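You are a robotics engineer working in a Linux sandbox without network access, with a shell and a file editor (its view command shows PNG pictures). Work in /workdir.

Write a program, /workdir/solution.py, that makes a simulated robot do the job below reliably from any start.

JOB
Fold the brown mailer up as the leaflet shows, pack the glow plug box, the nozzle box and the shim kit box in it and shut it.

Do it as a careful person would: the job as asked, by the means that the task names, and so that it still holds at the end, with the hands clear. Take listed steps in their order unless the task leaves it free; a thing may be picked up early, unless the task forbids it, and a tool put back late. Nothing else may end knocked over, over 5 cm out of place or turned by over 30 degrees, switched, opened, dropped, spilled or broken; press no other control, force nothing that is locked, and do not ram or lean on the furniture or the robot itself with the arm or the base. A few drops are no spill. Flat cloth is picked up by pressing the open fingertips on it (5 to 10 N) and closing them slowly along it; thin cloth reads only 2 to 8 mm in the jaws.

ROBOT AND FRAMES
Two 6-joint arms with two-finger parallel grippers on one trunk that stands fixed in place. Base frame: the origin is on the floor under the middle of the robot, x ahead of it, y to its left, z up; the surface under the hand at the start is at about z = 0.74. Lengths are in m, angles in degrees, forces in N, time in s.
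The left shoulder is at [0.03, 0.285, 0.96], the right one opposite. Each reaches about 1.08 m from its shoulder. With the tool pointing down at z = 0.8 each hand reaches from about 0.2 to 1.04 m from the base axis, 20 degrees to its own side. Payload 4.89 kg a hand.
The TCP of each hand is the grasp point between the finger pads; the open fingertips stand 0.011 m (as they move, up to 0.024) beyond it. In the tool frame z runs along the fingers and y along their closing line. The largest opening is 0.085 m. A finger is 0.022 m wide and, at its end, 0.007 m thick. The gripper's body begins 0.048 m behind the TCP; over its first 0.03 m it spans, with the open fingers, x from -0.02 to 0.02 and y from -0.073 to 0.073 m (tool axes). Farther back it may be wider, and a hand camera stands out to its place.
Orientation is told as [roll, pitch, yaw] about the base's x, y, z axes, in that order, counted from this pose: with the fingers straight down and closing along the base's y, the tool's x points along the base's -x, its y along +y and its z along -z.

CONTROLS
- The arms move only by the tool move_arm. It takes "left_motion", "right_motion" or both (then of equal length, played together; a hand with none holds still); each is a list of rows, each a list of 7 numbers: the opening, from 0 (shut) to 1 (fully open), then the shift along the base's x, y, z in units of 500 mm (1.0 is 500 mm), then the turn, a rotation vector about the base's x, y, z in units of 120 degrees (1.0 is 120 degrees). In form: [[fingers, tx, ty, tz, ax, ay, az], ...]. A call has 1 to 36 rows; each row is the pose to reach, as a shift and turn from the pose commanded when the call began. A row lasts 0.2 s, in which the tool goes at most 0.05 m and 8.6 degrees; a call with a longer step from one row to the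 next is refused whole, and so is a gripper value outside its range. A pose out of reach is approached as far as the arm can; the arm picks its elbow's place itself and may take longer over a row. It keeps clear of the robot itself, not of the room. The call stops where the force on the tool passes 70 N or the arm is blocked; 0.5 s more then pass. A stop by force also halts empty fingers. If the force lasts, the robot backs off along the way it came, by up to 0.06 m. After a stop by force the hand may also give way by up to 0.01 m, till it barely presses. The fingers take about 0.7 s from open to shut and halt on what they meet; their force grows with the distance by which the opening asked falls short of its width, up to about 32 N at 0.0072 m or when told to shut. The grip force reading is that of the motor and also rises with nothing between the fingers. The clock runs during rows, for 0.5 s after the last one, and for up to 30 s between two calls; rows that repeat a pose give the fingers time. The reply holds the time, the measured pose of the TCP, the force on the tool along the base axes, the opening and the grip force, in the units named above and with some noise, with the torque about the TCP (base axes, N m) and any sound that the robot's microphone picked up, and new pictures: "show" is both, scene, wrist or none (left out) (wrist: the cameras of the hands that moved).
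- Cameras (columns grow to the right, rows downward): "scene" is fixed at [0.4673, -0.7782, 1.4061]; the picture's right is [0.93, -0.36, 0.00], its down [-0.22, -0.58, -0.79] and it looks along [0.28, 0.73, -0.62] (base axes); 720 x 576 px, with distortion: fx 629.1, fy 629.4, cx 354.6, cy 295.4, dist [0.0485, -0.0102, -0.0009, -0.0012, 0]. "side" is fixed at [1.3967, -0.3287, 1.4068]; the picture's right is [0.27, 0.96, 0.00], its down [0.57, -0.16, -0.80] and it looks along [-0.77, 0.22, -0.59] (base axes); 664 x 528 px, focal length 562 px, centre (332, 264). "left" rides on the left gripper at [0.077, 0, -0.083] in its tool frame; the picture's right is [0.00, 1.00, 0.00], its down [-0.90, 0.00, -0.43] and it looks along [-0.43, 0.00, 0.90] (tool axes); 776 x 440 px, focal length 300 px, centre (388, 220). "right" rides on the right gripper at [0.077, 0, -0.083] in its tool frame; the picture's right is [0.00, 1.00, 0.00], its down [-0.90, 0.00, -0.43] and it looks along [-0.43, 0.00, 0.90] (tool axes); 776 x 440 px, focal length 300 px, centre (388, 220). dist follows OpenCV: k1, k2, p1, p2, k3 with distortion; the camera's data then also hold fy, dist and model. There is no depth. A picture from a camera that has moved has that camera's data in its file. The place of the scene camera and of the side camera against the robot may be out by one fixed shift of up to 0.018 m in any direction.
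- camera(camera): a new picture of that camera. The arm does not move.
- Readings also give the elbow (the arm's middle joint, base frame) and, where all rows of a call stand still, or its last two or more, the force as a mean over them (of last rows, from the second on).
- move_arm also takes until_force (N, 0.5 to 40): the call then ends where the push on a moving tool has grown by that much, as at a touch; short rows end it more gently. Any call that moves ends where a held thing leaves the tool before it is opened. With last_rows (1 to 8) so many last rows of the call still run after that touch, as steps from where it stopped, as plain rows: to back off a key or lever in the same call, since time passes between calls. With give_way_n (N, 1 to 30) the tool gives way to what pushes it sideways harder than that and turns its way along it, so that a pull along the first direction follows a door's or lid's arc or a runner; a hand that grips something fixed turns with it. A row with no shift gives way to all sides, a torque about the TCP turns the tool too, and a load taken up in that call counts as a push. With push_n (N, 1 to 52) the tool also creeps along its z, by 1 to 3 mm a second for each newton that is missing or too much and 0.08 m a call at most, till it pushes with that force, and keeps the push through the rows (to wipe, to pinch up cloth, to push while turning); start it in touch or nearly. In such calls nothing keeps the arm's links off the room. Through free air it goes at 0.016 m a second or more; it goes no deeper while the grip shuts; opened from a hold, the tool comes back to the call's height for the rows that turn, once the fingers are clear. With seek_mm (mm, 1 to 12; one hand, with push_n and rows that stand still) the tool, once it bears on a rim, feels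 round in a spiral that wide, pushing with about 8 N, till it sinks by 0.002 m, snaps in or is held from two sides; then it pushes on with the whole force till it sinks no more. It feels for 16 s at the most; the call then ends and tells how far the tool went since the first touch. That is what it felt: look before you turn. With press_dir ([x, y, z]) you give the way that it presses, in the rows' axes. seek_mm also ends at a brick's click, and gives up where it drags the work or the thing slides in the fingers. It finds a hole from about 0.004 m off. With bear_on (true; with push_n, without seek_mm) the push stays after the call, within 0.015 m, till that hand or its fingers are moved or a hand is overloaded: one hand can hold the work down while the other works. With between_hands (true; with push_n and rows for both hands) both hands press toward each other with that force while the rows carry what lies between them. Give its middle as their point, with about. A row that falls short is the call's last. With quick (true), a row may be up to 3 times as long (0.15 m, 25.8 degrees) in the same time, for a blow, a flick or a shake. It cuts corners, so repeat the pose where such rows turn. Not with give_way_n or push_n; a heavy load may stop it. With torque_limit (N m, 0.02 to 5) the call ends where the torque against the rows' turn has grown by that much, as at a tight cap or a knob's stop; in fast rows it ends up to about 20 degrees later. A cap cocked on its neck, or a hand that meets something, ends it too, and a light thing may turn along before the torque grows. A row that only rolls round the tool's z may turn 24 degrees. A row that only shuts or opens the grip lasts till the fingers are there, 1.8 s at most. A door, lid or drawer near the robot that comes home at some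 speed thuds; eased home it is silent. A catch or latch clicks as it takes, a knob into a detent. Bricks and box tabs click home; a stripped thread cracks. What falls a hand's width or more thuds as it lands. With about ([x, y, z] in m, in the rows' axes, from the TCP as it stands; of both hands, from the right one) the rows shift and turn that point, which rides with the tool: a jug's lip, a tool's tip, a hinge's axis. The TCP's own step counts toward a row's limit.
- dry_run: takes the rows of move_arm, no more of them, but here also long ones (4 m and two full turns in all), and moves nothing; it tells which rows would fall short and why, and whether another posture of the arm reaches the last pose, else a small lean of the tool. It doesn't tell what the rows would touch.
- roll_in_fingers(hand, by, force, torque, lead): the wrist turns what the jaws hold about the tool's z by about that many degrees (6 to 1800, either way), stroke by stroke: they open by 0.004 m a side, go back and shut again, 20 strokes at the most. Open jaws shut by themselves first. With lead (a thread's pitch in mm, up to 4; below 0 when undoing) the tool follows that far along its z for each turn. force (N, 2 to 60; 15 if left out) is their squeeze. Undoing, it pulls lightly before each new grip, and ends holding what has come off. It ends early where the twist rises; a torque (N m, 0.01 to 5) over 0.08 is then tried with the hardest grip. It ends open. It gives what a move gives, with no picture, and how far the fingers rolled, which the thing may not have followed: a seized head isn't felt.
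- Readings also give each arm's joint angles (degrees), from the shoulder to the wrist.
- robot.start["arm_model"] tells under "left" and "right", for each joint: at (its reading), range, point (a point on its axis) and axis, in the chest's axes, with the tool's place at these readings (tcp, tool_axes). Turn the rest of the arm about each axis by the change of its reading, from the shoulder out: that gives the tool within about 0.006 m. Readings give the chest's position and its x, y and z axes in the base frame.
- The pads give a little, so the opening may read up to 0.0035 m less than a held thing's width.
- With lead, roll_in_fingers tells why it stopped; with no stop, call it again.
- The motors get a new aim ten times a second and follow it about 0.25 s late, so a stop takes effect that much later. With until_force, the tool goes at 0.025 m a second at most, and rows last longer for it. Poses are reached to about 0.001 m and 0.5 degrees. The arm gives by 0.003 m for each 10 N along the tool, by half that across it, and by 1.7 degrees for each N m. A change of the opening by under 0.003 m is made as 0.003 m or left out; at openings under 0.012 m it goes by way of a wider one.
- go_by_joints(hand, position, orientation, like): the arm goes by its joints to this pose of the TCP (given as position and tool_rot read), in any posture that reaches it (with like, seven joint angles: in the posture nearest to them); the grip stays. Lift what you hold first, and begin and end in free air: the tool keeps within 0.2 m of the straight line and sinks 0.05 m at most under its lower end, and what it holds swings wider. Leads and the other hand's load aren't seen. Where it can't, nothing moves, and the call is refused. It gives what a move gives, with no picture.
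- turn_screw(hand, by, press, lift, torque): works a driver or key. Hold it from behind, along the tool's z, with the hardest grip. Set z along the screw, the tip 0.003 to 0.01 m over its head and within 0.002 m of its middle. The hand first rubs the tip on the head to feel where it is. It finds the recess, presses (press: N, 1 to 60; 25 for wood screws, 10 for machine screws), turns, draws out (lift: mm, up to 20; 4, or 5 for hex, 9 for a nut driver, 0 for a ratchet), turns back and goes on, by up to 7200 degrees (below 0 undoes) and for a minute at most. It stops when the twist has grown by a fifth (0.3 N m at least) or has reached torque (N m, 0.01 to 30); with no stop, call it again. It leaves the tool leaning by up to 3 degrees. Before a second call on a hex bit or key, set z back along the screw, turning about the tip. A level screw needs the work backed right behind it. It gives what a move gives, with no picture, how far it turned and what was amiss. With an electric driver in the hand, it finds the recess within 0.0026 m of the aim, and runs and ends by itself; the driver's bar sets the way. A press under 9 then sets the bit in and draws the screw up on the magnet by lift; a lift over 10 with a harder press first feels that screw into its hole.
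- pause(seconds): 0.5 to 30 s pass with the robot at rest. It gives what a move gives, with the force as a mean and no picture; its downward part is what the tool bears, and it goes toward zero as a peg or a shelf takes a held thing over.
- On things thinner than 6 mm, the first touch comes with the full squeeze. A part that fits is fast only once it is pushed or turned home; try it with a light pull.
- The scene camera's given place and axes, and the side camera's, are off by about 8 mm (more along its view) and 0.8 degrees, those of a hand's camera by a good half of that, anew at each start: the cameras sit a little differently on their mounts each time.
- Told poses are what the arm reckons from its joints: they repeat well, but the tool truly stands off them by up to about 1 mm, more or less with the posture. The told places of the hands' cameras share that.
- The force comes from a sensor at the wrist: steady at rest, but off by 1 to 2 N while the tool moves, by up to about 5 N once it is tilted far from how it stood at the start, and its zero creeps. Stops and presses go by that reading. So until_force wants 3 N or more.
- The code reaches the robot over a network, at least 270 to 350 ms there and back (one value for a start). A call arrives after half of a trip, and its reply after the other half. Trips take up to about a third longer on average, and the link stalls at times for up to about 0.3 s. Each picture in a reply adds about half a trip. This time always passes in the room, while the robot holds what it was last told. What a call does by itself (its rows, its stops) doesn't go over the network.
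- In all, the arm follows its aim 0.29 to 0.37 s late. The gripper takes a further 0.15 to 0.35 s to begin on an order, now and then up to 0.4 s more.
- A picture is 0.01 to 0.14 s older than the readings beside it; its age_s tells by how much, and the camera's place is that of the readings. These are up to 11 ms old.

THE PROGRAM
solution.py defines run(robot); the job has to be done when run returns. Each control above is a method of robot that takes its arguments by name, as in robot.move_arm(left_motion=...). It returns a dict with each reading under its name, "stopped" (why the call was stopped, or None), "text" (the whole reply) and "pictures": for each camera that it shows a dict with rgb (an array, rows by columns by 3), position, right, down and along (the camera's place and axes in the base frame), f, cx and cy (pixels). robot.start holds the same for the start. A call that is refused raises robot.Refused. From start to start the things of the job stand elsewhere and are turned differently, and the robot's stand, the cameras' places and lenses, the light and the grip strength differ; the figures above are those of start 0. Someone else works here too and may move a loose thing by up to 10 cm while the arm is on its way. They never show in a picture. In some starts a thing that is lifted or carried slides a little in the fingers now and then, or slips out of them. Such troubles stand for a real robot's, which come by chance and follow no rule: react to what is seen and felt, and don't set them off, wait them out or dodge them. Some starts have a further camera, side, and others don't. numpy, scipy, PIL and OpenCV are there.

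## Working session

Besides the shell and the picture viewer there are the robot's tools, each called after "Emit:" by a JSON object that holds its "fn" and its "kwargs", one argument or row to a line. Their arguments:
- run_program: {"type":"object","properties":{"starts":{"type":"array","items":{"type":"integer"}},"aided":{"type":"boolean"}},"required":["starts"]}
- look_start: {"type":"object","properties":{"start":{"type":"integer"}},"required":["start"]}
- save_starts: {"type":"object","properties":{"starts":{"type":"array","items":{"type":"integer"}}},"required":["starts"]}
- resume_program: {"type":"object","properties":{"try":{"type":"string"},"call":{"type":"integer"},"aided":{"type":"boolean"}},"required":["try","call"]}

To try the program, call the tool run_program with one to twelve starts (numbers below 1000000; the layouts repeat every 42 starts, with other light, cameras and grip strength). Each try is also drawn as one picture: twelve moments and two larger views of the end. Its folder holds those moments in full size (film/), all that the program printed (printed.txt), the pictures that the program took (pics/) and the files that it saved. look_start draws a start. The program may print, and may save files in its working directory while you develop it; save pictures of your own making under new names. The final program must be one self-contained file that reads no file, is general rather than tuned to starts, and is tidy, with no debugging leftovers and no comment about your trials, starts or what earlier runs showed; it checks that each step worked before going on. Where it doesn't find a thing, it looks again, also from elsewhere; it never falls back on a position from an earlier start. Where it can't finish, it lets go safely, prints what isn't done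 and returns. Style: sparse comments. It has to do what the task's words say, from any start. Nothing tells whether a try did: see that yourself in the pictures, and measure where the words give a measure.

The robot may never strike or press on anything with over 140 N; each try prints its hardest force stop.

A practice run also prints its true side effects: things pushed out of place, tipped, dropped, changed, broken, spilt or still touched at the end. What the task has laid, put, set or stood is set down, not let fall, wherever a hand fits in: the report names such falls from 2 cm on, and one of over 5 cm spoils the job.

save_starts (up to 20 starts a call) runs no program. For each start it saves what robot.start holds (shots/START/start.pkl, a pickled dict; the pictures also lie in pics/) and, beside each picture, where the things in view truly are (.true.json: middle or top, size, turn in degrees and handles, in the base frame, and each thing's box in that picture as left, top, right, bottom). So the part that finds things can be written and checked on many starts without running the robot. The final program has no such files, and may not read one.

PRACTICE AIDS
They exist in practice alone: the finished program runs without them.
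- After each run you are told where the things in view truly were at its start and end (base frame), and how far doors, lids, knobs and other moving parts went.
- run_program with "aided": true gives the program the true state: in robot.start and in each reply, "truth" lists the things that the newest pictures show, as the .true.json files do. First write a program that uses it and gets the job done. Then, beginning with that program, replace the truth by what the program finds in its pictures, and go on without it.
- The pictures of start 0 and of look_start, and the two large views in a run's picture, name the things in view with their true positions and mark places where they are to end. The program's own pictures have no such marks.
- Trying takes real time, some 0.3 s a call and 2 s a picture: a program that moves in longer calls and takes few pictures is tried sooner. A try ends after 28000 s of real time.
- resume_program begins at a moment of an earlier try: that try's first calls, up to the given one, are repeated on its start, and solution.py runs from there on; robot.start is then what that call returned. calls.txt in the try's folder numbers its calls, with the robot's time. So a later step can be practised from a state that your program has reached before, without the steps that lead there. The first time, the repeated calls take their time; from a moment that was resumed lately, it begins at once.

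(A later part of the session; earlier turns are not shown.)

```bash
cd /workdir && cat src/job.py src/watch.py
```

```text
class Packer(Folder):
    def __init__(self, robot):
        super().__init__(robot)
        self.load = None

    def hand_for(self, name):
        return 'left' if self.goods[name].o[1] > 0 else 'right'

    def pull_in(self, name):
        """Draws a box along the table under a leaning finger."""
        table, hand, start = Table(), self.hand_for(name), self.goods[name].o
        if self.angles['back'] < 20:
            table.take_blank(self.place)
        else:
            table.take(self.place.at(rectangle(-200, 200, -100, 130)))
        shift = pulling_shift(name, table, self.goods)

        def finger(s, height):
            point = start + s * shift + UP * (GOODS[name][2] + height) / 1000
            aside = np.degrees(np.arcsin(np.clip((-0.29 - point[1]) / 0.266, 0.17, 0.82)))
            R = HOME.R @ (tool(90, (-aside, 0)) if start[1] < -0.3 else tool(0, (0, -25)))
            pads = FINGERS @ R.T / 1000
            return Pose(point - pads[pads[:, 2] < pads[:, 2].min() + 1e-4].mean(0), R)

        self.fly(hand, self.over(hand, finger(0, 20), 0.86))
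        self.go(**{hand: finger(0, -2.5)}, step=0.005, hold=1)
        self.go(**{hand: [finger(s, -2.5) for s in np.linspace(0, 1, 8)]}, step=0.012, hold=1)
        self.go(**{hand: [finger(1, 10), finger(1, 60)]}, step=0.02)

    def carry(self, way, **options):
        hand, name, _ = self.load
        grip = self.arms.aim[hand].grip
        touched = self.go(**{hand: [p.but(grip=grip) for p in way]}, carrying=True, **options)
        if not self.holds():
            raise Trouble(f'the {name} has slipped from the fingers')
        return touched

    def holds(self):
        hand, name, _ = self.load
        return abs(self.arms.width(hand) - GOODS[name][1]) < 2.2

    def grasp(self, name, R, like, room=24):
        """Comes down on a box in stages, with a look at each, and lifts it. Gives the tool's axes in the box's frame."""
        hand, W = self.hand_for(name), GOODS[name][1]
        for height, leeway in ((70, 40), (28, 16), (2, 12)):
            where = self.goods[name]
            pose = where.pose((0, 0, height), hold_for(where, R, like), (W + room) / 85)
            like = pose.R
            if height > 10:
                self.fly(hand, self.over(hand, pose, 0.85) if height > 50 else pose, hold=1)
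            elif self.go(**{hand: pose}, step=0.005, until_force=6):
                raise Trouble(f'a finger has come down on the {name}')
            seen = find_box([self.view(hand)], name, where.o, (0.05, 0.05), where)
            if seen is None or seen.apart(where, 40) > leeway:
                raise Trouble(f'the {name} has moved')
            self.goods[name] = seen
        self.go(**{hand: [pose.but(grip=(W + 4) / 85)] * 3 + [pose.but(grip=(W - 4) / 85)] * 4})
        self.load = hand, name, [pose]
        self.carry([pose.but(shift=0.033 * UP)], step=0.015)
        return where.R.T @ pose.R

    def set_down(self, pose):
        hand = self.load[0]
        self.carry([pose.but(shift=0.01 * UP)], step=0.02)
        self.carry([pose], step=0.004, hold=1)
        self.load, loose = None, pose.but(grip=self.arms.aim[hand].grip + 13 / 85)
        self.go(**{hand: [loose] * 4 + [loose.but(z=0.85)]}, step=0.02)

    def park(self, name):
        spot = parking_place(name, self.place, self.goods)
        R = self.grasp(name, tool(-90), rpy())
        goal = spot.pose((0, 0, 2), hold_for(spot, R, rpy() + self.arms.aim[self.load[0]].R))
        self.carry([goal.but(z=0.775)], step=0.03)
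        self.set_down(goal)

    def berth(self, name, level):
        """The small boxes lie from front to back, the long one across them."""
        long_box = GOODS[name][0] > 100
        x, y, z = self.place.at((0, -10 if long_box else 4, level))
        return Place(x, y, self.place.yaw + (0 if long_box else 90), z)

    def pack(self, name, level):
        self.stand_by(*HANDS)
        inside = self.goods[name].o[2] > 0.741
        for _ in range(0 if inside else 4):
            self.survey([name])
            self.stand_by(*HANDS)
            if handy(self.goods[name].o):
                break
            self.pull_in(name)
        if not handy(self.goods[name].o):
            raise Trouble(f'the {name} is out of reach')
        hand = self.hand_for(name)
        R = tool(90 * SIDES[hand]) if GOODS[name][0] > 100 else tool(0, (0, -8))
        in_box = self.berth(name, level).R.T @ self.place.R @ R
        self.grasp(name, in_box, rpy(0, 0, -20) + self.place.R @ R, 12 if inside else 24)
        lifted = self.arms.aim[hand]
        u, v, _ = self.place.local(lifted.tip)
        s, way = np.sign(u), [lifted.but(z=0.84)]
        if abs(u) > 200 or v > 60:
            way = [lifted.but(tip=self.place.at((s * max(abs(u), 250), v, 35))), self.at((s * 245, -30, 45), R)]
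            self.carry(way, step=0.03)
            self.confirm(OTHER[hand])
            self.stand_by(OTHER[hand])
            self.load[2].extend([lifted, *way])
            way = [self.at((s * 190, -30, 100), R)]
        goal = self.berth(name, level).pose((0, 0, 2), in_box)
        way += [self.at((s * 40, -30, 100), R), goal.but(z=0.84)]
        self.carry(way, step=0.03, hold=1)
        self.load[2].extend(way)
        if self.carry([goal.but(shift=0.015 * UP)], step=0.005, until_force=5):
            raise Trouble(f'the {name} does not go in')
        self.set_down(goal)
        self.go(**{hand: self.at((SIDES[hand] * 30, -40, 115), R, self.arms.aim[hand].grip)})

    def is_packed(self, name, level, views):
        berth = self.berth(name, level)
        seen = find_box(views, name, berth.o, (0.06, 0.04), berth)
        self.goods[name] = seen or Place(0, 0, 0)
        if seen is None:
            return False
        u, v, _ = self.place.local(footprint(name, seen)).T
        return np.abs(u).max() < 80 and v.min() > -46 and np.abs(berth.local(seen.o)).max() < 18

    def withdraw(self):
        """Puts back a box that is still held and takes the hands off the work, the holding one last."""
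        if self.load and self.holds():
            first, *way = self.load[2]
            self.carry(way[::-1] + [first.but(shift=0.033 * UP)], step=0.03)
            self.set_down(first)
        self.load = None
        for hand in (OTHER[self.holder], self.holder):
            pose = self.arms.aim[hand]
            if pose.tip[2] < 0.85 or self.place.local(pose.tip)[1] > 20 or 1.2 < self.arms.width(hand) < 20:
                self.let_go(hand)
            self.stand_by(hand)


def hold_for(where, R, like):
    """The tool's axes R in a box's frame, or those turned by half a turn, whichever come nearer to like."""
    return max((R, turn(UP, 180) @ R), key=lambda R: np.trace(where.R @ R @ like.T))


class Job(Packer):
    def attempt(self, step, *arguments):
        try:
            step(*arguments)
        except Trouble as trouble:
            print('Trying again:', trouble)
        self.withdraw()

    def bring_home(self):
        """Clears the ground that the folding needs and drags the blank to where both hands reach all of it."""
        for _ in range(20):
            views = self.survey(GOODS, blank=True)
            ground = needed_ground(self.place)
            in_the_way = [name for name, p in self.goods.items() if ground.room([footprint(name, p)])[0] < 0.009]
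            by = abs(wrap(self.place.yaw - HOME.yaw))
            if in_the_way:
                self.attempt(self.park if handy(self.goods[in_the_way[0]].o) else self.pull_in, in_the_way[0])
            elif self.place.apart(HOME) > 12 or by > 2.5:
                turn_later = by > 30 and np.linalg.norm(self.place.at(HUB) - HOME.at(HUB)) > 0.04
                self.attempt(self.drag, drag_way(self.place, 0 if turn_later else min(1.1, 92 / max(by, 1)), 1.06))
            elif self.calibrate(views):
                return
        raise Trouble('the blank does not come into place')

    def insist(self, what, done, step, *arguments, tries=4):
        """Repeats a step till the pictures bear it out."""
        for _ in range(tries):
            if self.place.apart(HOME, 200) > 45:
                if self.angles['front'] < 60:
                    self.bring_home()
                else:
                    self.attempt(self.slide_home)
                    self.look(*HANDS)
            self.attempt(step, *arguments)
            if done(self.look(*HANDS)):
                return
        raise Trouble(what)

    def square(self, *names, least=76):
        return all(least < self.angles[name] < 110 for name in names)

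    def fold_tray(self):
        self.insist('the front wall does not stand', lambda _: self.square('front', least=72), self.fold_front)
        self.insist('the back wall does not stand', lambda _: self.square('back', least=86.5 if self.back_bend < 162 else 80), self.fold_back, tries=6)
        for side in HANDS:
            self.insist(f'the {side} ears do not stay in', lambda _: self.square(side + ' front ear', side + ' back ear'), self.fold_ears, side)
        for side in HANDS[::-1]:
            self.insist(f'the {side} side does not latch', lambda _: side in self.latched and self.square(side + ' outer'), self.fold_side, side)

    def fill(self):
        level = CARD
        for name in sorted(GOODS, key=lambda name: (GOODS[name][0] > 100, abs(self.goods[name].o[1]))):
            self.insist(f'the {name} is not packed', lambda views: self.is_packed(name, level, views), self.pack, name, level, tries=6)
            level += GOODS[name][2]
            del self.goods[name]

    def close(self):
        for _ in range(4):
            if self.angles['lid'] > 12:
                self.insist('the lid does not open again', lambda _: self.angles['lid'] < 12, self.open_lid)
            for side in HANDS:
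                if not self.square(side + ' wing'):
                    self.insist(f'the {side} wing does not stay in', lambda _: self.square(side + ' wing'), self.fold_wing, side)
            self.insist('', lambda _: True, self.shut)
            if self.square('lid', least=85) and self.square('flap', 'left wing', 'right wing'):
                return
        raise Trouble('the lid does not stay shut')


def run(robot):
    job = Job(robot)
    tasks = {'placing the blank': job.bring_home, 'folding the mailer up': job.fold_tray,
             'packing the boxes': job.fill, 'shutting the mailer': job.close}
    try:
        for name in list(tasks):
            tasks[name]()
            del tasks[name]
        print('The mailer is folded, packed and shut.')
    except Trouble as trouble:
        print(f'Not done: {", ".join(tasks)} ({trouble}).')
        try:
            job.withdraw()
        except Trouble as trouble:
            print(f'The hands may not be clear ({trouble}).')


class Watcher:
    """Keeps track of the mailer and the boxes with the hands' cameras."""

    def __init__(self, robot):
        self.arms = Arms(robot)
        self.go = self.arms.move
        self.cameras = {h: Camera() for h in HANDS}
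        self.place, self.angles, self.unsure = HOME, dict.fromkeys(PANELS, 0), []
        self.goods = {}

    def at(self, p, R, grip=0.0):
        return self.place.pose(p, R, grip)

    def way(self, d):
        return self.place.R @ np.asarray(d, float)

    def over(self, hand, pose, z):
        """The way to a pose by the height z."""
        now = self.arms.aim[hand]
        return [now.but(z=max(z, now.tip[2])), pose.but(z=max(z, pose.tip[2])), pose]

    def fly(self, hand, way, **options):
        self.go(**{hand: way}, **options)
        self.arms.settle(hand)

    def stand_by(self, *hands):
        ways = {}
        for h in hands:
            behind_lid = self.angles['back'] > 20 and self.place.local(self.arms.aim[h].tip)[1] > 20
            ways[h] = self.over(h, HOME.pose((230 * SIDES[h], -70, 150), tool()), 1.02 if behind_lid else 0.87)
        self.go(**ways)

    def view(self, hand):
        picture = self.arms.robot.camera(camera=hand)['pictures'][hand]
        return View(picture, self.cameras[hand], self.arms.measured(hand), self.arms.measured(OTHER[hand]))

    def views(self, ways):
        self.go(**ways, hold=1)
        return [self.view(h) for h in ways]

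    def overviews(self):
        """Pictures of the whole table, from other places each time."""
        for x, u, heading, tilt in ((0.68, 230, 0, 8), (0.70, 300, -40, 14), (0.66, 150, 30, 14)):
            yield self.views({h: self.over(h, viewpoint(Place(x, 0, -90), (u * s, 20, 0), heading * s, tilt, 490), 1.02)
                              for h, s in SIDES.items()})

    def survey(self, names, blank=False):
        missing = list(names)
        for views in self.overviews():
            if blank:
                place = find_blank(views)
                self.place, blank = place or self.place, place is None
            for name in list(missing):
                where = find_box(views, name, (0.70, -0.03, 0.74), (0.3, 0.62))
                if where:
                    self.goods[name] = where
                    missing.remove(name)
            if not missing and not blank:
                return views
        raise Trouble('not to be seen: ' + ', '.join(missing + ['the blank'] * blank))

    def calibrate(self, views):
        """Learns from the flat blank how the cameras sit on the hands. Tells whether all pictures agree."""
        for hand, s in SIDES.items():
            self.stand_by(OTHER[hand])
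            for target, heading, tilt, distance in (((0, 50, 0), 60, 28, 400), ((0, 50, 0), -65, 8, 340), ((110 * s, -50, 0), 0, 13, 230)):
                views = views + self.views({hand: viewpoint(self.place, target, heading * s, tilt, distance)})
        self.place, _, share = fit_mailer(views, self.place, self.angles, reaches=(10, 8, 5, 3, 2, 2, 2), calibrate=True)
        return share > 0.8

    def expect(self, angles):
        self.angles.update(angles)
        self.unsure += [name for name in angles if name not in self.unsure]

    def look(self, *hands):
        """Reads where the mailer stands and how the panels are bent that were worked on."""
        for heading, tilt in ((53, 43), (35, 32), (68, 30)):
            views = self.views({h: viewpoint(HOME, (0, 20, 60), heading * SIDES[h], tilt, 370) for h in hands})
            readings = [read_mailer(views, self.place, self.angles, self.unsure)]
            if readings[0][2] < 0.62:
                readings += [read_mailer(views, search_mailer(v, self.place, self.angles), self.angles, self.unsure) for v in views]
            place, angles, share = max(readings, key=lambda r: r[2])
            if share > 0.42:
                self.place, self.angles, self.unsure = place, angles, []
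                return views
        raise Trouble('the mailer is not to be seen')

    def confirm(self, hand):
        """The free hand checks that the mailer still stands where both cameras saw it."""
        before = self.place
        self.look(hand)
        if before.apart(self.place, 100) > 8:
            raise Trouble('the mailer has moved')
        self.place = before
```

```bash
cd /workdir && cat src/eyes.py
```

```text
def pick(image, pixels):
    """The image's values at these places."""
    p = np.ascontiguousarray(pixels, np.float32).reshape(len(pixels), -1, 2)
    return cv2.remap(image, p, None, cv2.INTER_LINEAR, borderMode=cv2.BORDER_CONSTANT).reshape(pixels.shape[:-1] + image.shape[2:])


def ramp(x, middle, width):
    return np.clip((x - middle) / width, -1, 1).astype(np.float32)


def gripper_blocks(grip):
    """Corners of convex blocks that cover a gripper, in mm from the shut fingertips along the tool's axes."""
    k, s = 42.5 * grip, shortening(85 * grip)
    blocks = [[(12, k - 1, k + 15, s - 2), (12, k - 1, k + 15, s + 45)],
              [(16, k - 1, k + 31, s + 42), (20, 5, 66 + k / 3, 88 + k / 2)]]
    blocks = [[(x * a, y * side, -h) for x, *ys, h in b for y in ys for a in (-1, 1)] for b in blocks for side in (-1, 1)]
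    body = [[(x, y * a, -h) for x in xs for a in (-1, 1) for h in hs]
            for xs, y, hs in (((-20, 20), 45, (75, 130)), ((-58, 42), 42, (115, 310)), ((40, 105), 18, (110, 155)))]
    return blocks, body


class Camera:
    """What is learnt about a hand's camera: its colour cast, and how it sits on its mount (degrees, mm)."""

    def __init__(self):
        self.cast, self.mount = None, np.zeros(6)


class View:
    def __init__(self, picture, camera, own, other):
        self.camera, self.f = camera, picture['f']
        self.centre = np.array([picture['cx'], picture['cy']]) - 0.5
        self.told_axes = np.array([picture[k] for k in ('right', 'down', 'along')], float).T
        self.told_place = np.array(picture['position'], float)
        rgb = picture['rgb'].astype(np.float32)
        self.clear = np.zeros(rgb.shape[:2], np.float32)
        self.clear[3:-3, 3:-3] = 1
        for pose, blocks in ((own, gripper_blocks(own.grip)[0]), (other, sum(gripper_blocks(other.grip), []))):
            for corners in blocks:
                self.cover(pose.tip + np.array(corners) @ pose.R.T / 1000)
        table = self.table_colours(rgb)
        if camera.cast is None:
            chroma = np.log((table[:, 0] + 4) / (table[:, 2] + 4))
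            likeness = (np.abs(chroma[:, None] - chroma) < 0.04).sum(1) * (chroma < np.median(chroma) + 0.05)
            colour = np.median(table[np.abs(chroma - chroma[likeness.argmax()]) < 0.06], axis=0)
            camera.cast = colour / 140
        self.rgb = cv2.GaussianBlur(rgb / camera.cast.astype(np.float32), (0, 0), 0.7)

    def cover(self, corners):
        if ((corners - self.told_place) @ self.told_axes[:, 2]).min() > 0.005:
            hull = cv2.convexHull(self.project(corners).clip(-5000, 5000).astype(np.int32))
            cv2.fillConvexPoly(self.clear, hull, 0)
            cv2.polylines(self.clear, [hull], True, 0, 14)

    def table_colours(self, rgb):
        x, y = np.meshgrid(np.arange(0.55, 0.96, 0.015), np.arange(-0.45, 0.46, 0.015))
        pixels = self.project(np.stack([x, y, 0 * x + 0.74], -1).reshape(-1, 3))
        return pick(cv2.blur(rgb, (5, 5)), pixels)[pick(self.clear, pixels) > 0.9]

    def frame(self, mount=None):
        mount = self.camera.mount if mount is None else mount
        return self.told_axes @ rotvec(np.radians(mount[:3])), self.told_place + self.told_axes @ mount[3:] / 1000

    def project(self, points, mount=None):
        axes, eye = self.frame(mount)
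        p = (points - eye) @ axes
        return self.f * p[..., :2] / np.maximum(p[..., 2:], 1e-3) + self.centre

    def rays(self, pixels):
        return np.c_[(pixels - self.centre) / self.f, np.ones(len(pixels))] @ self.frame()[0].T

    def likeness(self, colour):
        """From -1 to 1 for each pixel, how much it has this colour; 0 where a gripper hides the view."""
        r, g, b = np.log(cv2.blur(self.rgb, (3, 3)) + 4).transpose(2, 0, 1)
        yellow = ramp(3 * g - 2 * r - b, 0.3, 0.2)
        if colour == 'brown':
            like = np.minimum(ramp(r - b, 0.3, 0.15), -yellow)
        elif colour == 'yellow':
            like = np.minimum(ramp(r - b, 0.6, 0.2), yellow)
        elif colour == 'blue':
            like = ramp(b - r, 0.3, 0.2)
        else:
            around = cv2.medianBlur(cv2.resize(np.uint8(40 * b), None, fx=0.25, fy=0.25, interpolation=cv2.INTER_AREA), 41)
            like = np.minimum(ramp(b - cv2.resize(around, b.shape[::-1]) / 40, 0.2, 0.12), ramp(b - r, -0.3, 0.1))
        if colour != 'brown':
            # Fills in the print on a box.
            size = int(self.f * 0.011 / (self.told_place[2] - 0.74)) * 2 + 1
            like = cv2.morphologyEx(cv2.medianBlur(like, 3), cv2.MORPH_CLOSE, cv2.getStructuringElement(cv2.MORPH_ELLIPSE, (size, size)))
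        return like * self.clear


TINTS = {'brown': (1, 0, -1), 'yellow': (0, 0.7, -0.7), 'blue': (-0.7, -0.3, 0.7), 'white': (0, 0, 0.7)}


@lru_cache(None)
def rim_of(outline):
    """Points along an outline, its outward normals there, and the half planes that bound it."""
    corners = np.array(outline, float)
    points, normals = [], []
    for a, b in zip(corners, np.roll(corners, -1, 0)):
        n = int(np.linalg.norm(b - a) / 5.5)
        normal = unit([b[1] - a[1], a[0] - b[0]]) * np.sign(cv2.contourArea(np.float32(corners), True))
        points += [a + (b - a) * (i + 0.5) / n for i in range(n)]
        normals += [normal] * n
    return np.array(points), np.array(normals), ConvexHull(corners).equations


class Shape:
    """Flat faces, each with its turn, shift and outline, standing at a place."""

    def __init__(self, place, frames, outlines, thick, colour):
        self.place, self.frames, self.thick, self.colour = place, frames, thick, colour
        self.rims = [rim_of(tuple(o)) for o in outlines]

    def at(self, face, points):
        Q, t = (np.array(a)[face] for a in zip(*self.frames))
        return self.place.at(np.einsum('nij,nj->ni', Q, points) + t)

    def first_hit(self, view, pixels):
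        eye, rays = self.place.local(view.frame()[1]), view.rays(pixels) @ self.place.R
        depths = []
        for (Q, t), (*_, bounds) in zip(self.frames, self.rims):
            e, d = (eye - t) @ Q, rays @ Q
            s = (self.thick / 2 - e[2]) / (d[:, 2] + 1e-9)
            inside = ((e[:2] + s[:, None] * d[:, :2]) @ bounds[:, :2].T + bounds[:, 2]).max(1) < 0.3
            depths.append(np.where(inside & (s > 0), s, np.inf))
        return np.where(np.isfinite(np.min(depths, 0)), np.argmin(depths, 0), -1)

    def edges(self, view):
        """The edges that the view should show: face, point on it, pixel, outward normal, whether it is on the skyline."""
        face = np.concatenate([np.full(len(r[0]), i) for i, r in enumerate(self.rims)])
        flat, out = (np.vstack([r[i] for r in self.rims]) for i in (0, 1))

        def pixel(p, z):
            return view.project(self.at(face, np.c_[p, np.broadcast_to(z, len(p))]))

        low, high = pixel(flat, 0), pixel(flat, self.thick)
        normal = (pixel(flat + out @ [[0, 1], [-1, 0]], 0) - low) @ [[0, 1], [-1, 0]]
        length = np.linalg.norm(normal, axis=1)
        normal *= (np.sign(((pixel(flat + out, 0) - low) * normal).sum(1)) / (length + 1e-9))[:, None]
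        facing = np.array([Q[:, 2] * np.sign((self.place.local(view.frame()[1]) - t) @ Q[:, 2]) for Q, t in self.frames])
        lying = np.array([Q[2, 2] > 0.95 for Q, _ in self.frames])[face]
        z = self.thick * np.where(((high - low) * normal).sum(1) > 0, 1, np.where(lying, 0.8, 0))
        pixels = pixel(flat, z)
        inner, near, far = self.first_hit(view, np.vstack([pixels + k * normal for k in (-4, 2.5, 6)])).reshape(3, -1)
        skyline = far < 0
        shown = (inner == face) & (near == far) & (length > 0.25) & (skyline | ((facing[face] * facing[far]).sum(1) < 0.8))
        shown &= np.minimum(pick(view.clear, pixels + 3 * normal), pick(view.clear, pixels - 3 * normal)) > 0.9
        return face[shown], np.c_[flat, z][shown], pixels[shown], normal[shown], skyline[shown]

    def steps(self, view, pixels, normal, skyline, reach):
        """Offsets along the normals, and how strong an edge the picture has at each."""
        offsets = np.arange(-reach - 1, reach + 1.1, 0.5)
        if not len(pixels):
            return offsets[2:-2], np.zeros((0, len(offsets) - 4))
        lines = pixels[:, None] + offsets[:, None] * normal[:, None]
        along = (normal @ [[0, 1], [-1, 0]])[:, None]
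        colours = np.mean([pick(view.rgb, lines + k * along) for k in (-1.5, 0, 1.5)], axis=0)
        fall = colours[:, :-4] - colours[:, 4:]
        strength = np.where(skyline[:, None], fall @ TINTS[self.colour], 0.5 * np.abs(fall.mean(2)))
        return offsets[2:-2], strength * (pick(view.clear, lines[:, 2:-2]) > 0.9)


def mailer_shape(place, angles):
    return Shape(place, [panel_frame(name, angles) for name in PANELS], [p[3] for p in PANELS.values()], CARD, 'brown')


def box_shape(name, place):
    L, W, H = GOODS[name]
    frames, outlines = [(np.eye(3), H * UP)], [mirrored([(L / 2, -W / 2), (L / 2, W / 2)])]
    for k, (a, b) in enumerate([(L, W), (W, L)] * 2):
        frames.append((turn(UP, 90 * k) @ turn([1, 0, 0], 90), turn(UP, 90 * k) @ [0, -b / 2, 0]))
        outlines.append(mirrored([(a / 2, 0), (a / 2, H)]))
    return Shape(place, frames, outlines, 0, COLOURS[name])


def fit(views, build, start, spread, reaches=(8, 5, 3, 2, 2), calibrate=False):
    """Varies the numbers that build a shape till its edges lie on those of the pictures.
    Gives the numbers, and for each face how many of its edge points were found and how many were sought."""
    x, n = np.array(start, float), len(start)
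    cameras = list(dict.fromkeys(v.camera for v in views)) if calibrate else []
    prior = 1 / np.r_[spread, np.tile([0.5, 0.5, 0.5, 4, 4, 4], len(cameras))]
    for reach in reaches:
        shape, nudged = build(x), [build(x + 0.1 * e) for e in np.eye(n)]
        rows, errors, weights, faces = [], [], [], []
        for view in views:
            face, points, pixels, normal, skyline = shape.edges(view)
            if not len(face):
                continue
            offsets, strength = shape.steps(view, pixels, normal, skyline, reach + 1)
            i, k = np.arange(len(face)), (strength * np.exp(-0.5 * (offsets / (reach + 1)) ** 2))[:, 1:-1].argmax(1) + 1
            for _ in range(2):
                k = (k + np.sign(strength[i, k + 1] - strength[i, k - 1]).astype(int)
                     * (np.maximum(strength[i, k + 1], strength[i, k - 1]) > strength[i, k])).clip(1, len(offsets) - 2)
            a, b, c = strength[i, k - 1], strength[i, k], strength[i, k + 1]
            errors.append(offsets[k] + 0.25 * (c - a) / np.maximum(2 * b - a - c, 1e-3))
            weights.append(((b >= a) & (b >= c)) * np.clip((b - 3) / 8, 0, 1) * np.where(skyline, 1, 0.4))
            moved = [view.project(s.at(face, points)) for s in nudged]
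            moved += [view.project(shape.at(face, points), c.mount + 0.1 * e) if c is view.camera else pixels for c in cameras for e in np.eye(6)]
            rows.append(10 * ((np.array(moved) - pixels) * normal).sum(2).T)
            faces.append(face)
        if not rows:
            return x, np.zeros(len(shape.frames)), np.zeros(len(shape.frames))
        J, error, weight, face = (np.concatenate(a) for a in (rows, errors, weights, faces))
        gone = np.r_[x - start, np.ravel([c.mount for c in cameras])]
        change = np.zeros(len(prior))
        for scale in (reach, reach / 2, reach / 3, reach / 3):
            w = 0.25 * weight / (1 + ((error - J @ change) / scale) ** 2) ** 2
            change = np.linalg.solve(J.T * w @ J + np.diag(prior ** 2), J.T * w @ error - prior ** 2 * gone)
        x += change[:n]
        for camera, more in zip(cameras, change[n:].reshape(-1, 6)):
            camera.mount += more
    count = np.bincount(face, minlength=len(shape.frames))
    found = np.bincount(face, (weight > 0.05) & (np.abs(error - J @ change) < 1.6), len(count))
    return x, found, count


def search(views, colour, inside, outside, xs, ys, yaws, z=0.74):
    """The place at which the inner points have the colour and no group of outer points has it, with a score up to 1."""
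    spots = np.stack(np.meshgrid(xs, ys, [z]), -1).reshape(-1, 1, 3)
    points = np.vstack([inside, *outside]) / 1000
    parts = np.cumsum([len(inside), *map(len, outside)])[:-1]
    maps = [(v, np.dstack([v.likeness(colour), v.clear])) for v in views]
    best = (-9, None)
    for yaw in yaws:
        like, seen = sum(pick(m, v.project(spots + points @ turn(UP, yaw).T)) for v, m in maps).transpose(2, 0, 1)
        within, *around = (p.mean(1) for p in np.split(like / np.maximum(seen, 1), parts, axis=1))
        score = within - np.max(around, axis=0)
        if score.max() > best[0]:
            best = (score.max(), Place(*spots[score.argmax(), 0, :2], yaw, z))
    return best[1], best[0] / 2


def search_blank(views, xs, ys, yaws):
    table = Table()
    table.take_blank(HOME)
    depth = cv2.distanceTransform(1 - table.free, cv2.DIST_L2, 5) - cv2.distanceTransform(table.free, cv2.DIST_L2, 5)
    groups = []
    for ring in (np.abs(depth - 4) < 0.5, np.abs(depth + 4) < 0.5):
        cells = np.argwhere(ring)[:, ::-1] * table.CELL + table.CORNER
        groups.append(HOME.local(np.c_[cells, np.full(len(cells), 0.743)])[::len(cells) // 60])
    return search(views, 'brown', groups[0], groups[1:], xs, ys, yaws)


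def search_box(views, name, xs, ys, yaws, z=0.74):
    L, W, H = GOODS[name]
    us, vs = np.linspace(8 - L / 2, L / 2 - 8, 5), np.linspace(8 - W / 2, W / 2 - 8, 3)
    h = H if COLOURS[name] == 'white' else 0.6 * H
    outside = [[(u, s * (W / 2 + 13), h) for u in us] for s in (-1, 1)] + [[(s * (L / 2 + 13), v, h) for v in vs] for s in (-1, 1)]
    return search(views, COLOURS[name], [(u, v, h) for u in us for v in vs], outside, xs, ys, yaws, z)


def fit_box(views, name, place, reaches=(10, 7, 5, 3, 2)):
    def placed(x):
        return Place(x[0] / 1000, x[1] / 1000, x[2], place.o[2])

    x, found, count = fit(views, lambda x: box_shape(name, placed(x)), [*place.o[:2] * 1000, place.yaw], [15, 15, 15], reaches)
    return placed(x), found[0] / max(count[0], 15)


def find_box(views, name, around, reach, expected=None):
    """The box's place within this reach of a point, at that point's level, or None."""
    xs, ys = (c + np.arange(-r, r, 0.008 if r > 0.2 else 0.004) for c, r in zip(around, reach))
    place, score = search_box(views, name, xs, ys, np.arange(0, 180, 12), around[2])
    guesses = [Place(*place.o[:2], place.yaw + a, around[2]) for a in (0, -7, 7)] + [expected] * bool(expected)
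    place, share = max((fit_box(views, name, guess) for guess in guesses), key=lambda f: f[1])
    return place if score + share > 1.1 else None


def fit_mailer(views, place, angles, loose=(), **options):
    def unpack(x):
        return Place(x[0] / 1000, x[1] / 1000, x[2]), {**angles, **dict(zip(loose, x[3:]))}

    start = [*place.o[:2] * 1000, place.yaw, *(angles.get(name, 0) for name in loose)]
    x, found, count = fit(views, lambda x: mailer_shape(*unpack(x)), start, [20, 20, 10] + [5] * len(loose), **options)
    return *unpack(x), found.sum() / max(count.sum(), 60)


def find_blank(views):
    for view in views:
        view.camera.mount = np.zeros(6)
    place, score = search_blank(views, np.arange(0.42, 0.9, 0.015), np.arange(-0.25, 0.32, 0.015), np.arange(0, 360, 6))
    place = fit_mailer(views, place, {}, reaches=(10, 8, 5))[0]
    place, _, share = fit_mailer(views, place, {}, reaches=(6, 4, 3, 2), calibrate=True)
    return place if score > 0.25 and share > 0.65 else None


def likeliest(views, place, angles, options):
    """Of these settings of some creases, the one whose edges show best."""
    def rides(panel):
        return panel is not None and (panel in options[0] or rides(PANELS[panel][0]))

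    riders = [i for i, panel in enumerate(PANELS) if rides(panel)]
    scores = []
    for option in options:
        shape, score = mailer_shape(place, {**angles, **option}), 0
        for view in views:
            face, _, *edges = shape.edges(view)
            _, strength = shape.steps(view, *(e[np.isin(face, riders)] for e in edges), 1.5)
            score += np.sum(np.clip(strength.max(1) / 14, 0, 1) - 0.35)
        scores.append(score)
    return options[int(np.argmax(scores))]


def side_angles(side, outer=90, top=90, inner=90):
    return {side + ' outer': outer, side + ' top': top, side + ' inner': inner}


def settings(name, angles):
    """The states in which a panel may be met."""
    if name.endswith('outer'):
        side = name.split()[0]
        return ([side_angles(side)] + [side_angles(side, a, 41, 65) for a in range(30, 76, 2)]
                + [side_angles(side, a, top, 0) for a in range(0, 66, 2) for top in (0, 41)])
    if angles['lid'] > 70 and name.endswith(('wing', 'flap')):
        return [{name: a} for a in (90, *range(0, 70 if name == 'flap' else 30, 3))]
    span = {'front': (0, 110, 2), 'back': (0, 105, 1), 'lid': (-20, 93, 1), 'flap': (-10, 110, 2)}.get(name, (-40, 125, 3))
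    return [{name: a} for a in range(*span)]


def read_mailer(views, place, angles, unsure):
    """Place and angles of the mailer near this place, and the share of its edges that bear them out."""
    place = fit_mailer(views, place, angles, reaches=(10, 6, 3))[0]
    for name in filter(unsure.__contains__, PANELS):
        angles = {**angles, **likeliest(views, place, angles, settings(name, angles))}
    loose = [name for name in PANELS if name in unsure or name in ('front', 'back', 'lid') and 60 < angles[name]]
    return fit_mailer(views, place, angles, loose, reaches=(6, 4, 3, 2, 2))


def search_mailer(view, place, angles):
    """Where the mailer has gone from this place, as far as one view tells."""
    shape = mailer_shape(place, angles)
    face, points, _, normal, skyline = shape.edges(view)
    some = np.flatnonzero(skyline)[::3]
    rim, out = shape.at(face[some], points[some]), 0.009 * normal[some] @ view.frame()[0][:, :2].T
    shifts = np.arange(-0.135, 0.136, 0.009)
    return search([view], 'brown', place.local(rim - out), [place.local(rim + out)],
                  place.o[0] + shifts, place.o[1] + shifts, place.yaw + np.arange(-40, 41, 4))[0]
```

```bash
cd /workdir && cat src/motion.py src/model.py src/plan.py
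```

```text
import re
from functools import lru_cache

import cv2
import numpy as np
from scipy.spatial import ConvexHull
from scipy.spatial.transform import Rotation as Rot

DOWN = np.diag([-1.0, 1.0, -1.0])
HANDS = ('left', 'right')
OTHER = {'left': 'right', 'right': 'left'}
TIP = 0.024


class Trouble(Exception):
    pass


def unit(v):
    v = np.asarray(v, float)
    return v / np.linalg.norm(v)


def rotvec(v):
    return cv2.Rodrigues(np.asarray(v, float))[0]


def turn(axis, degrees):
    return rotvec(unit(axis) * np.radians(degrees))


def rpy(roll=0.0, pitch=0.0, yaw=0.0):
    return Rot.from_euler('xyz', [roll, pitch, yaw], degrees=True).as_matrix() @ DOWN


def angles_of(R):
    return Rot.from_matrix(R @ DOWN).as_euler('xyz', degrees=True)


class Pose:
    """Place of the shut fingertips, the tool's axes and the opening (0 to 1)."""

    def __init__(self, tip, R, grip=0.0):
        self.tip, self.R, self.grip = np.array(tip, float), np.array(R, float), float(grip)

    @property
    def tcp(self):
        return self.tip - TIP * self.R[:, 2]

    def but(self, tip=None, R=None, grip=None, shift=(0, 0, 0), z=None):
        p = (self.tip if tip is None else np.array(tip, float)) + shift
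        if z is not None:
            p[2] = z
        return Pose(p, self.R if R is None else R, self.grip if grip is None else grip)

    def toward(self, other, s):
        w = Rot.from_matrix(other.R @ self.R.T).as_rotvec()
        return Pose(self.tip + s * (other.tip - self.tip), rotvec(s * w) @ self.R,
                    self.grip + s * (other.grip - self.grip))

    def row_to(self, other):
        return [float(np.clip(other.grip, 0, 1)), *((other.tcp - self.tcp) / 0.5).tolist(),
                *(Rot.from_matrix(other.R @ self.R.T).as_rotvec(degrees=True) / 120).tolist()]

    def rows_to(self, other, step, spin):
        d = max(np.linalg.norm(other.tcp - self.tcp), np.linalg.norm(other.tip - self.tip))
        a = np.degrees(Rot.from_matrix(other.R @ self.R.T).magnitude())
        return max(1, int(np.ceil(max(d / step, a / spin) - 1e-6)))


class Arms:
    def __init__(self, robot):
        self.robot = robot
        self.last = robot.start
        self.aim = {}
        self.clicks = 0
        for h in HANDS:
            self.aim[h] = self.measured(h)
            if self.aim[h].grip < 0.03:
                self.aim[h].grip = 0.0

    def measured(self, hand):
        R = rpy(*self.last[hand + '_tool_rot'])
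        grip = np.clip(self.last[hand + '_width'] / 0.085, 0, 1)
        return Pose(np.array(self.last[hand + '_position']) + TIP * R[:, 2], R, grip)

    def force(self, hand):
        return np.array(self.last[hand + '_contact_force'], float)

    def width(self, hand):
        return 1000 * self.last[hand + '_width']

    def resync(self, hand, press_dir=None):
        """After a stop or a push the aim is where the tool stands plus what the arm gives under its load."""
        m, f = self.measured(hand), self.force(hand)
        z = m.R[:, 2]
        give = 0.00015 * (f + (f @ z) * z)
        if press_dir is not None and abs(press_dir[2]) > 0.9:
            give = -0.0005 * f[2] * np.array(press_dir)
        self.aim[hand] = m.but(shift=-give, grip=self.aim[hand].grip)

    def move(self, left=None, right=None, step=0.04, spin=8.0, hold=0, carrying=False, **options):
        """Each hand gets a pose or a list of them; the lists are played in step. Tells whether a touch ended the move."""
        ways = {h: (w if isinstance(w, list) else [w]) for h, w in zip(HANDS, (left, right)) if w is not None}
        rows, at = [], {h: self.aim[h] for h in ways}
        for i in range(max(len(w) for w in ways.values())):
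            to = {h: w[min(i, len(w) - 1)] for h, w in ways.items()}
            n = max(at[h].rows_to(to[h], step, spin) for h in ways)
            rows += [{h: at[h].toward(to[h], (k + 1) / n) for h in ways} for k in range(n)]
            at = to
        rows += [at] * hold
        while rows:
            played, rows = rows[:36], rows[36:]
            stop = self.play(played, options)
            if stop and 'left the tool' in stop and not carrying:
                # Card that snaps away between the fingers ends the call, too.
                row = re.search(r'row (\d+)', stop)
                rows = played[min(int(row[1]) if row else 36, len(played) - 1):] + rows
                return self.move(**{h: [r[h] for r in rows] for h in ways}, step=step, spin=spin, **options)
            if stop and 'until_force' in options and 'limit' not in stop:
                return True
            if stop:
                raise Trouble(stop)
        return False

    def play(self, rows, options):
        motion = {h + '_motion': [self.aim[h].row_to(r[h]) for r in rows] for h in rows[0]}
        try:
            self.last = self.robot.move_arm(**motion, **options)
        except self.robot.Refused as refusal:
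            raise Trouble(f'a move was refused: {refusal}')
        self.clicks += str(self.last.get('heard', '')).count('click')
        stop = self.last['stopped']
        for h, pose in rows[-1].items():
            self.aim[h] = pose
            short = np.linalg.norm(self.measured(h).tip - pose.tip) > 0.02 + 0.001 * np.linalg.norm(self.force(h))
            if short and not stop and 'push_n' not in options:
                stop = f'the {h} hand fell short of its aim'
        if stop or 'push_n' in options:
            for h in rows[0]:
                self.resync(h, options.get('press_dir'))
        return stop

    def settle(self, *hands):
        """In free air: takes out what the tool stands off its aim."""
        for _ in range(2):
            goals = {h: self.aim[h] for h in hands if self.measured(h).rows_to(self.aim[h], 0.0012, 0.8) > 1}
            if not goals:
                break
            for h in goals:
                self.aim[h] = self.measured(h).but(grip=goals[h].grip)
            self.move(**goals, hold=1)


# The mailer's own frame, in mm: u to the right, v from the front wall to the lid, z up from the table.
CARD = 2.8
SIDES = {'left': -1, 'right': 1}


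def mirrored(half):
    return half + [(-u, v) for u, v in half[::-1]]


def make_panels():
    """name: (parent, a point on the crease, the way from the crease to the free edge, outline when flat)"""
    panels = {
        'floor': (None, (0, 0), (1, 0), mirrored([(98.3, -56.5), (98.3, 56.5)])),
        'front': ('floor', (0, -56.5), (0, -1), mirrored([(4, -119.5), (9, -123), (11, -129.5), (95, -129.5), (95, -56.5)])),
        'back': ('floor', (0, 56.5), (0, 1), mirrored([(95, 56.5), (95, 129.6)])),
        'lid': ('back', (0, 129.6), (0, 1), mirrored([(87.6, 129.6), (87.6, 239.2)])),
        'flap': ('lid', (0, 239.2), (0, 1), mirrored([(83, 239.2), (83, 286), (81, 294), (77, 300), (71, 304), (63, 305.5)])),
    }
    ear = [(95, 59.5), (145, 59.5), (148, 62.5), (148, 111.5), (124, 124.5), (95, 127.3)]
    wing = [(87.6, 131.5), (100, 134), (115, 141), (130, 153), (142, 167), (151, 179), (151, 210), (87.6, 232)]
    for side, s in SIDES.items():
        for name, parent, crease, outline in (
                ('front ear', 'front', 95, [(u, -v) for u, v in ear]),
                ('back ear', 'back', 95, ear),
                ('wing', 'lid', 87.4, wing),
                ('outer', 'floor', 98.3, [(98.3, -56.5), (110, -57.8), (171.3, -57.8), (171.3, 57.8), (110, 57.8), (98.3, 56.5)]),
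                ('top', side + ' outer', 171.3, [(171.3, -54), (178.1, -54), (178.1, 54), (171.3, 54)]),
                ('inner', side + ' top', 178.1, [(178.1, -54), (250, -51), (250, 51), (178.1, 54)])):
            panels[side + ' ' + name] = (parent, (s * crease, 0), (s, 0), [(s * u, v) for u, v in outline])
    return panels


PANELS = make_panels()
UP = np.array([0.0, 0.0, 1.0])


def panel_frame(name, angles):
    """Turn Q and shift t that take a point of the flat panel to its folded place."""
    parent, crease, way, _ = PANELS[name]
    if parent is None:
        return np.eye(3), np.zeros(3)
    Qp, tp = panel_frame(parent, angles)
    Q = turn(np.cross([*way, 0], UP), angles.get(name, 0.0))
    c = np.array([*crease, CARD / 2])
    return Qp @ Q, Qp @ (c - Q @ c) + tp


def on_panel(name, angles, u, v, z=CARD / 2):
    Q, t = panel_frame(name, angles)
    return Q @ [u, v, z] + t


def tool(spin=0.0, lean=(0.0, 0.0)):
    """Tool axes in the mailer's frame: spun about the vertical, then its top leant toward (u, v) by so many degrees."""
    R = rpy(0, 0, 90 + spin)
    return rotvec(np.radians(np.cross(UP, [*lean, 0]))) @ R


FINGERS = np.array([(x * a, y * b, -h) for a in (-1, 0, 1) for b in (-1, 0, 1) for x, y, hs in
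                    ((11, 5.5, np.arange(0, 38)), (7.5, 12.5, np.arange(7, 42))) for h in hs])


def shortening(width):
    """How far the fingertips draw back as the jaws open to this width."""
    return np.interp(width, [26, 51, 68, 85], [0, 3.2, 6.3, 11.5])


def behind(name, angles, u, v, R, gap=0.0):
    """Place of the shut fingertips under (u, v) of a panel when the fingers just touch its outside."""
    Q, t = panel_frame(name, angles)
    points = FINGERS @ R.T @ Q + [u, v, 0]
    outline = np.array(PANELS[name][3])
    under = np.all((points[:, :2] >= outline.min(0)) & (points[:, :2] <= outline.max(0)), axis=1)
    return Q @ [u, v, -points[under, 2].max() - gap] + t


def wrap(a, period=360):
    return (a + period / 2) % period - period / 2


class Place:
    def __init__(self, x, y, yaw, z=0.74):
        self.o, self.yaw, self.R = np.array([x, y, z], float), float(yaw), turn(UP, yaw)

    def at(self, p):
        return self.o + np.asarray(p, float) @ self.R.T / 1000

    def local(self, p):
        return (np.asarray(p) - self.o) @ self.R * 1000

    def pose(self, p, R, grip=0.0):
        return Pose(self.at(p), self.R @ R, grip)

    def apart(self, other, radius=0):
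        """The most, in mm, by which a point at this radius lies elsewhere in the other place."""
        return np.linalg.norm(self.local(other.o)) + radius * np.radians(abs(wrap(self.yaw - other.yaw, 180)))


HOME = Place(0.625, 0.12, -90)
HUB = (0, 55, 0)
GOODS = {'nozzle box': (85, 48, 17), 'shim kit box': (75, 50, 16), 'glow plug box': (125, 46, 16)}
LEAFLET = [(0.80, -0.07), (1.3, -0.07), (1.3, -0.8), (0.80, -0.8)]
COLOURS = {'nozzle box': 'blue', 'shim kit box': 'white', 'glow plug box': 'yellow'}


def rectangle(u0, u1, v0, v1):
    return [(u0, v0, 0), (u1, v0, 0), (u1, v1, 0), (u0, v1, 0)]


def footprint(name, place, room=0):
    L, W, _ = GOODS[name]
    return place.at(rectangle(-L / 2, L / 2, -W / 2 - room, W / 2 + room))


def drag_way(place, turning=1.0, moving=1.0):
    """Places on the blank's way home: sideways, away from the leaflet, then ahead, then round."""
    def about(hub, yaw):
        return Place(*(hub - Place(0, 0, yaw).at(HUB))[:2], yaw)

    start = place.at(HUB)
    goal, by = start + moving * (HOME.at(HUB) - start), turning * wrap(HOME.yaw - place.yaw)
    corner = np.array([min(start[0], goal[0]), goal[1], goal[2]])
    way = [about(p, place.yaw) for a, b in ((start, corner), (corner, goal))
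           for p in np.linspace(a, b, 2 + int(np.linalg.norm(b - a) / 0.012))[1:]]
    return [place] + way + [about(goal, place.yaw + a) for a in np.linspace(0, by, 2 + int(abs(by) / 3))[1:]]


def viewpoint(place, target, heading, tilt, distance):
    """The pose in which the hand's camera has the target in clear view, looking toward the heading (0 is along v)."""
    Q = turn(UP, heading)
    R = Q @ tool(0, (0, 13 - tilt))
    eye = target - distance * Q @ turn([1, 0, 0], tilt) @ -UP
    return place.pose(eye + R @ [-77, 0, 107], R, 1.0)


class Table:
    """A plan view in which places are marked as taken."""
    CELL, CORNER = 0.004, np.array([0.0, -1.0])

    def __init__(self):
        self.free = np.ones((500, 400), np.uint8)

    def cells(self, points):
        return np.round((np.asarray(points)[..., :2] - self.CORNER) / self.CELL).astype(np.int32)

    def take(self, outline):
        cv2.fillPoly(self.free, [self.cells(outline)], 0)

    def take_blank(self, place):
        for *_, outline in PANELS.values():
            self.take(place.at([(u, v, 0) for u, v in outline]))

    def room(self, outlines):
        """The gap between each outline and what is taken."""
        gaps = cv2.distanceTransform(self.free, cv2.DIST_L2, 5) * self.CELL
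        a = np.asarray(outlines)
        b, s = np.roll(a, 1, axis=-2), np.linspace(0, 1, 10)[:, None, None, None]
        c = self.cells(a + s * (b - a))
        return gaps[c[..., 1].clip(0, 499), c[..., 0].clip(0, 399)].min(axis=(0, 2))


def needed_ground(place):
    table = Table()
    for p in drag_way(place):
        table.take_blank(p)
    for zone in ((-335, 335, -65, 35), (-225, 225, -200, 170), (-290, 0, 235, 320)):
        table.take(HOME.at(rectangle(*zone)))
    return table


def handy(point, margin=0.0):
    """Whether a hand can take a box there from above: in reach, and with the right arm clear of the door beside it."""
    x, y, _ = point
    return np.hypot(x - 0.06, abs(y) - 0.42) < 0.862 - margin and y > margin - 0.318 - 0.7 * np.clip(x - 0.62, 0, 0.14)


def with_others(table, name, goods):
    table.take(LEAFLET)
    for other, place in goods.items():
        if other != name:
            table.take(footprint(other, place, 25))
    return table


def parking_place(name, place, goods):
    table = with_others(needed_ground(place), name, goods)
    ys = np.arange(0.2, 0.445, 0.01) if goods[name].o[1] > 0 else np.arange(-0.40, -0.15, 0.01)
    spots = [Place(x, y, yaw) for x in np.arange(0.57, 0.905, 0.01) for y in ys for yaw in (0, 90) if handy((x, y, 0), 0.008)]
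    room = np.minimum(table.room([footprint(name, p) for p in spots]), table.room([footprint(name, p, 20) for p in spots]) + 0.012)
    far = np.array([np.linalg.norm(p.o - goods[name].o) for p in spots])
    return spots[np.argmax(np.minimum(room, 0.028) - 0.02 * far)]


def pulling_shift(name, table, goods):
    """A short and free way, leftward or toward the robot, that takes a box to where it is handy."""
    table, start = with_others(table, name, goods), goods[name]
    shifts = [d * turn(UP, a)[:, 0] for a in range(75, 181, 15) for d in np.arange(0.03, 0.36, 0.015)]
    shifts = [s for s in shifts if handy(start.o + s, 0.025) and start.o[0] + s[0] > min(0.56, start.o[0] - 0.001)]
    room = np.min([table.room([footprint(name, start) + k * s for s in shifts]) for k in (0.4, 0.7, 1)], axis=0)
    return shifts[np.argmax(np.minimum(room, 0.02) - 0.06 * np.linalg.norm(shifts, axis=1))]
```

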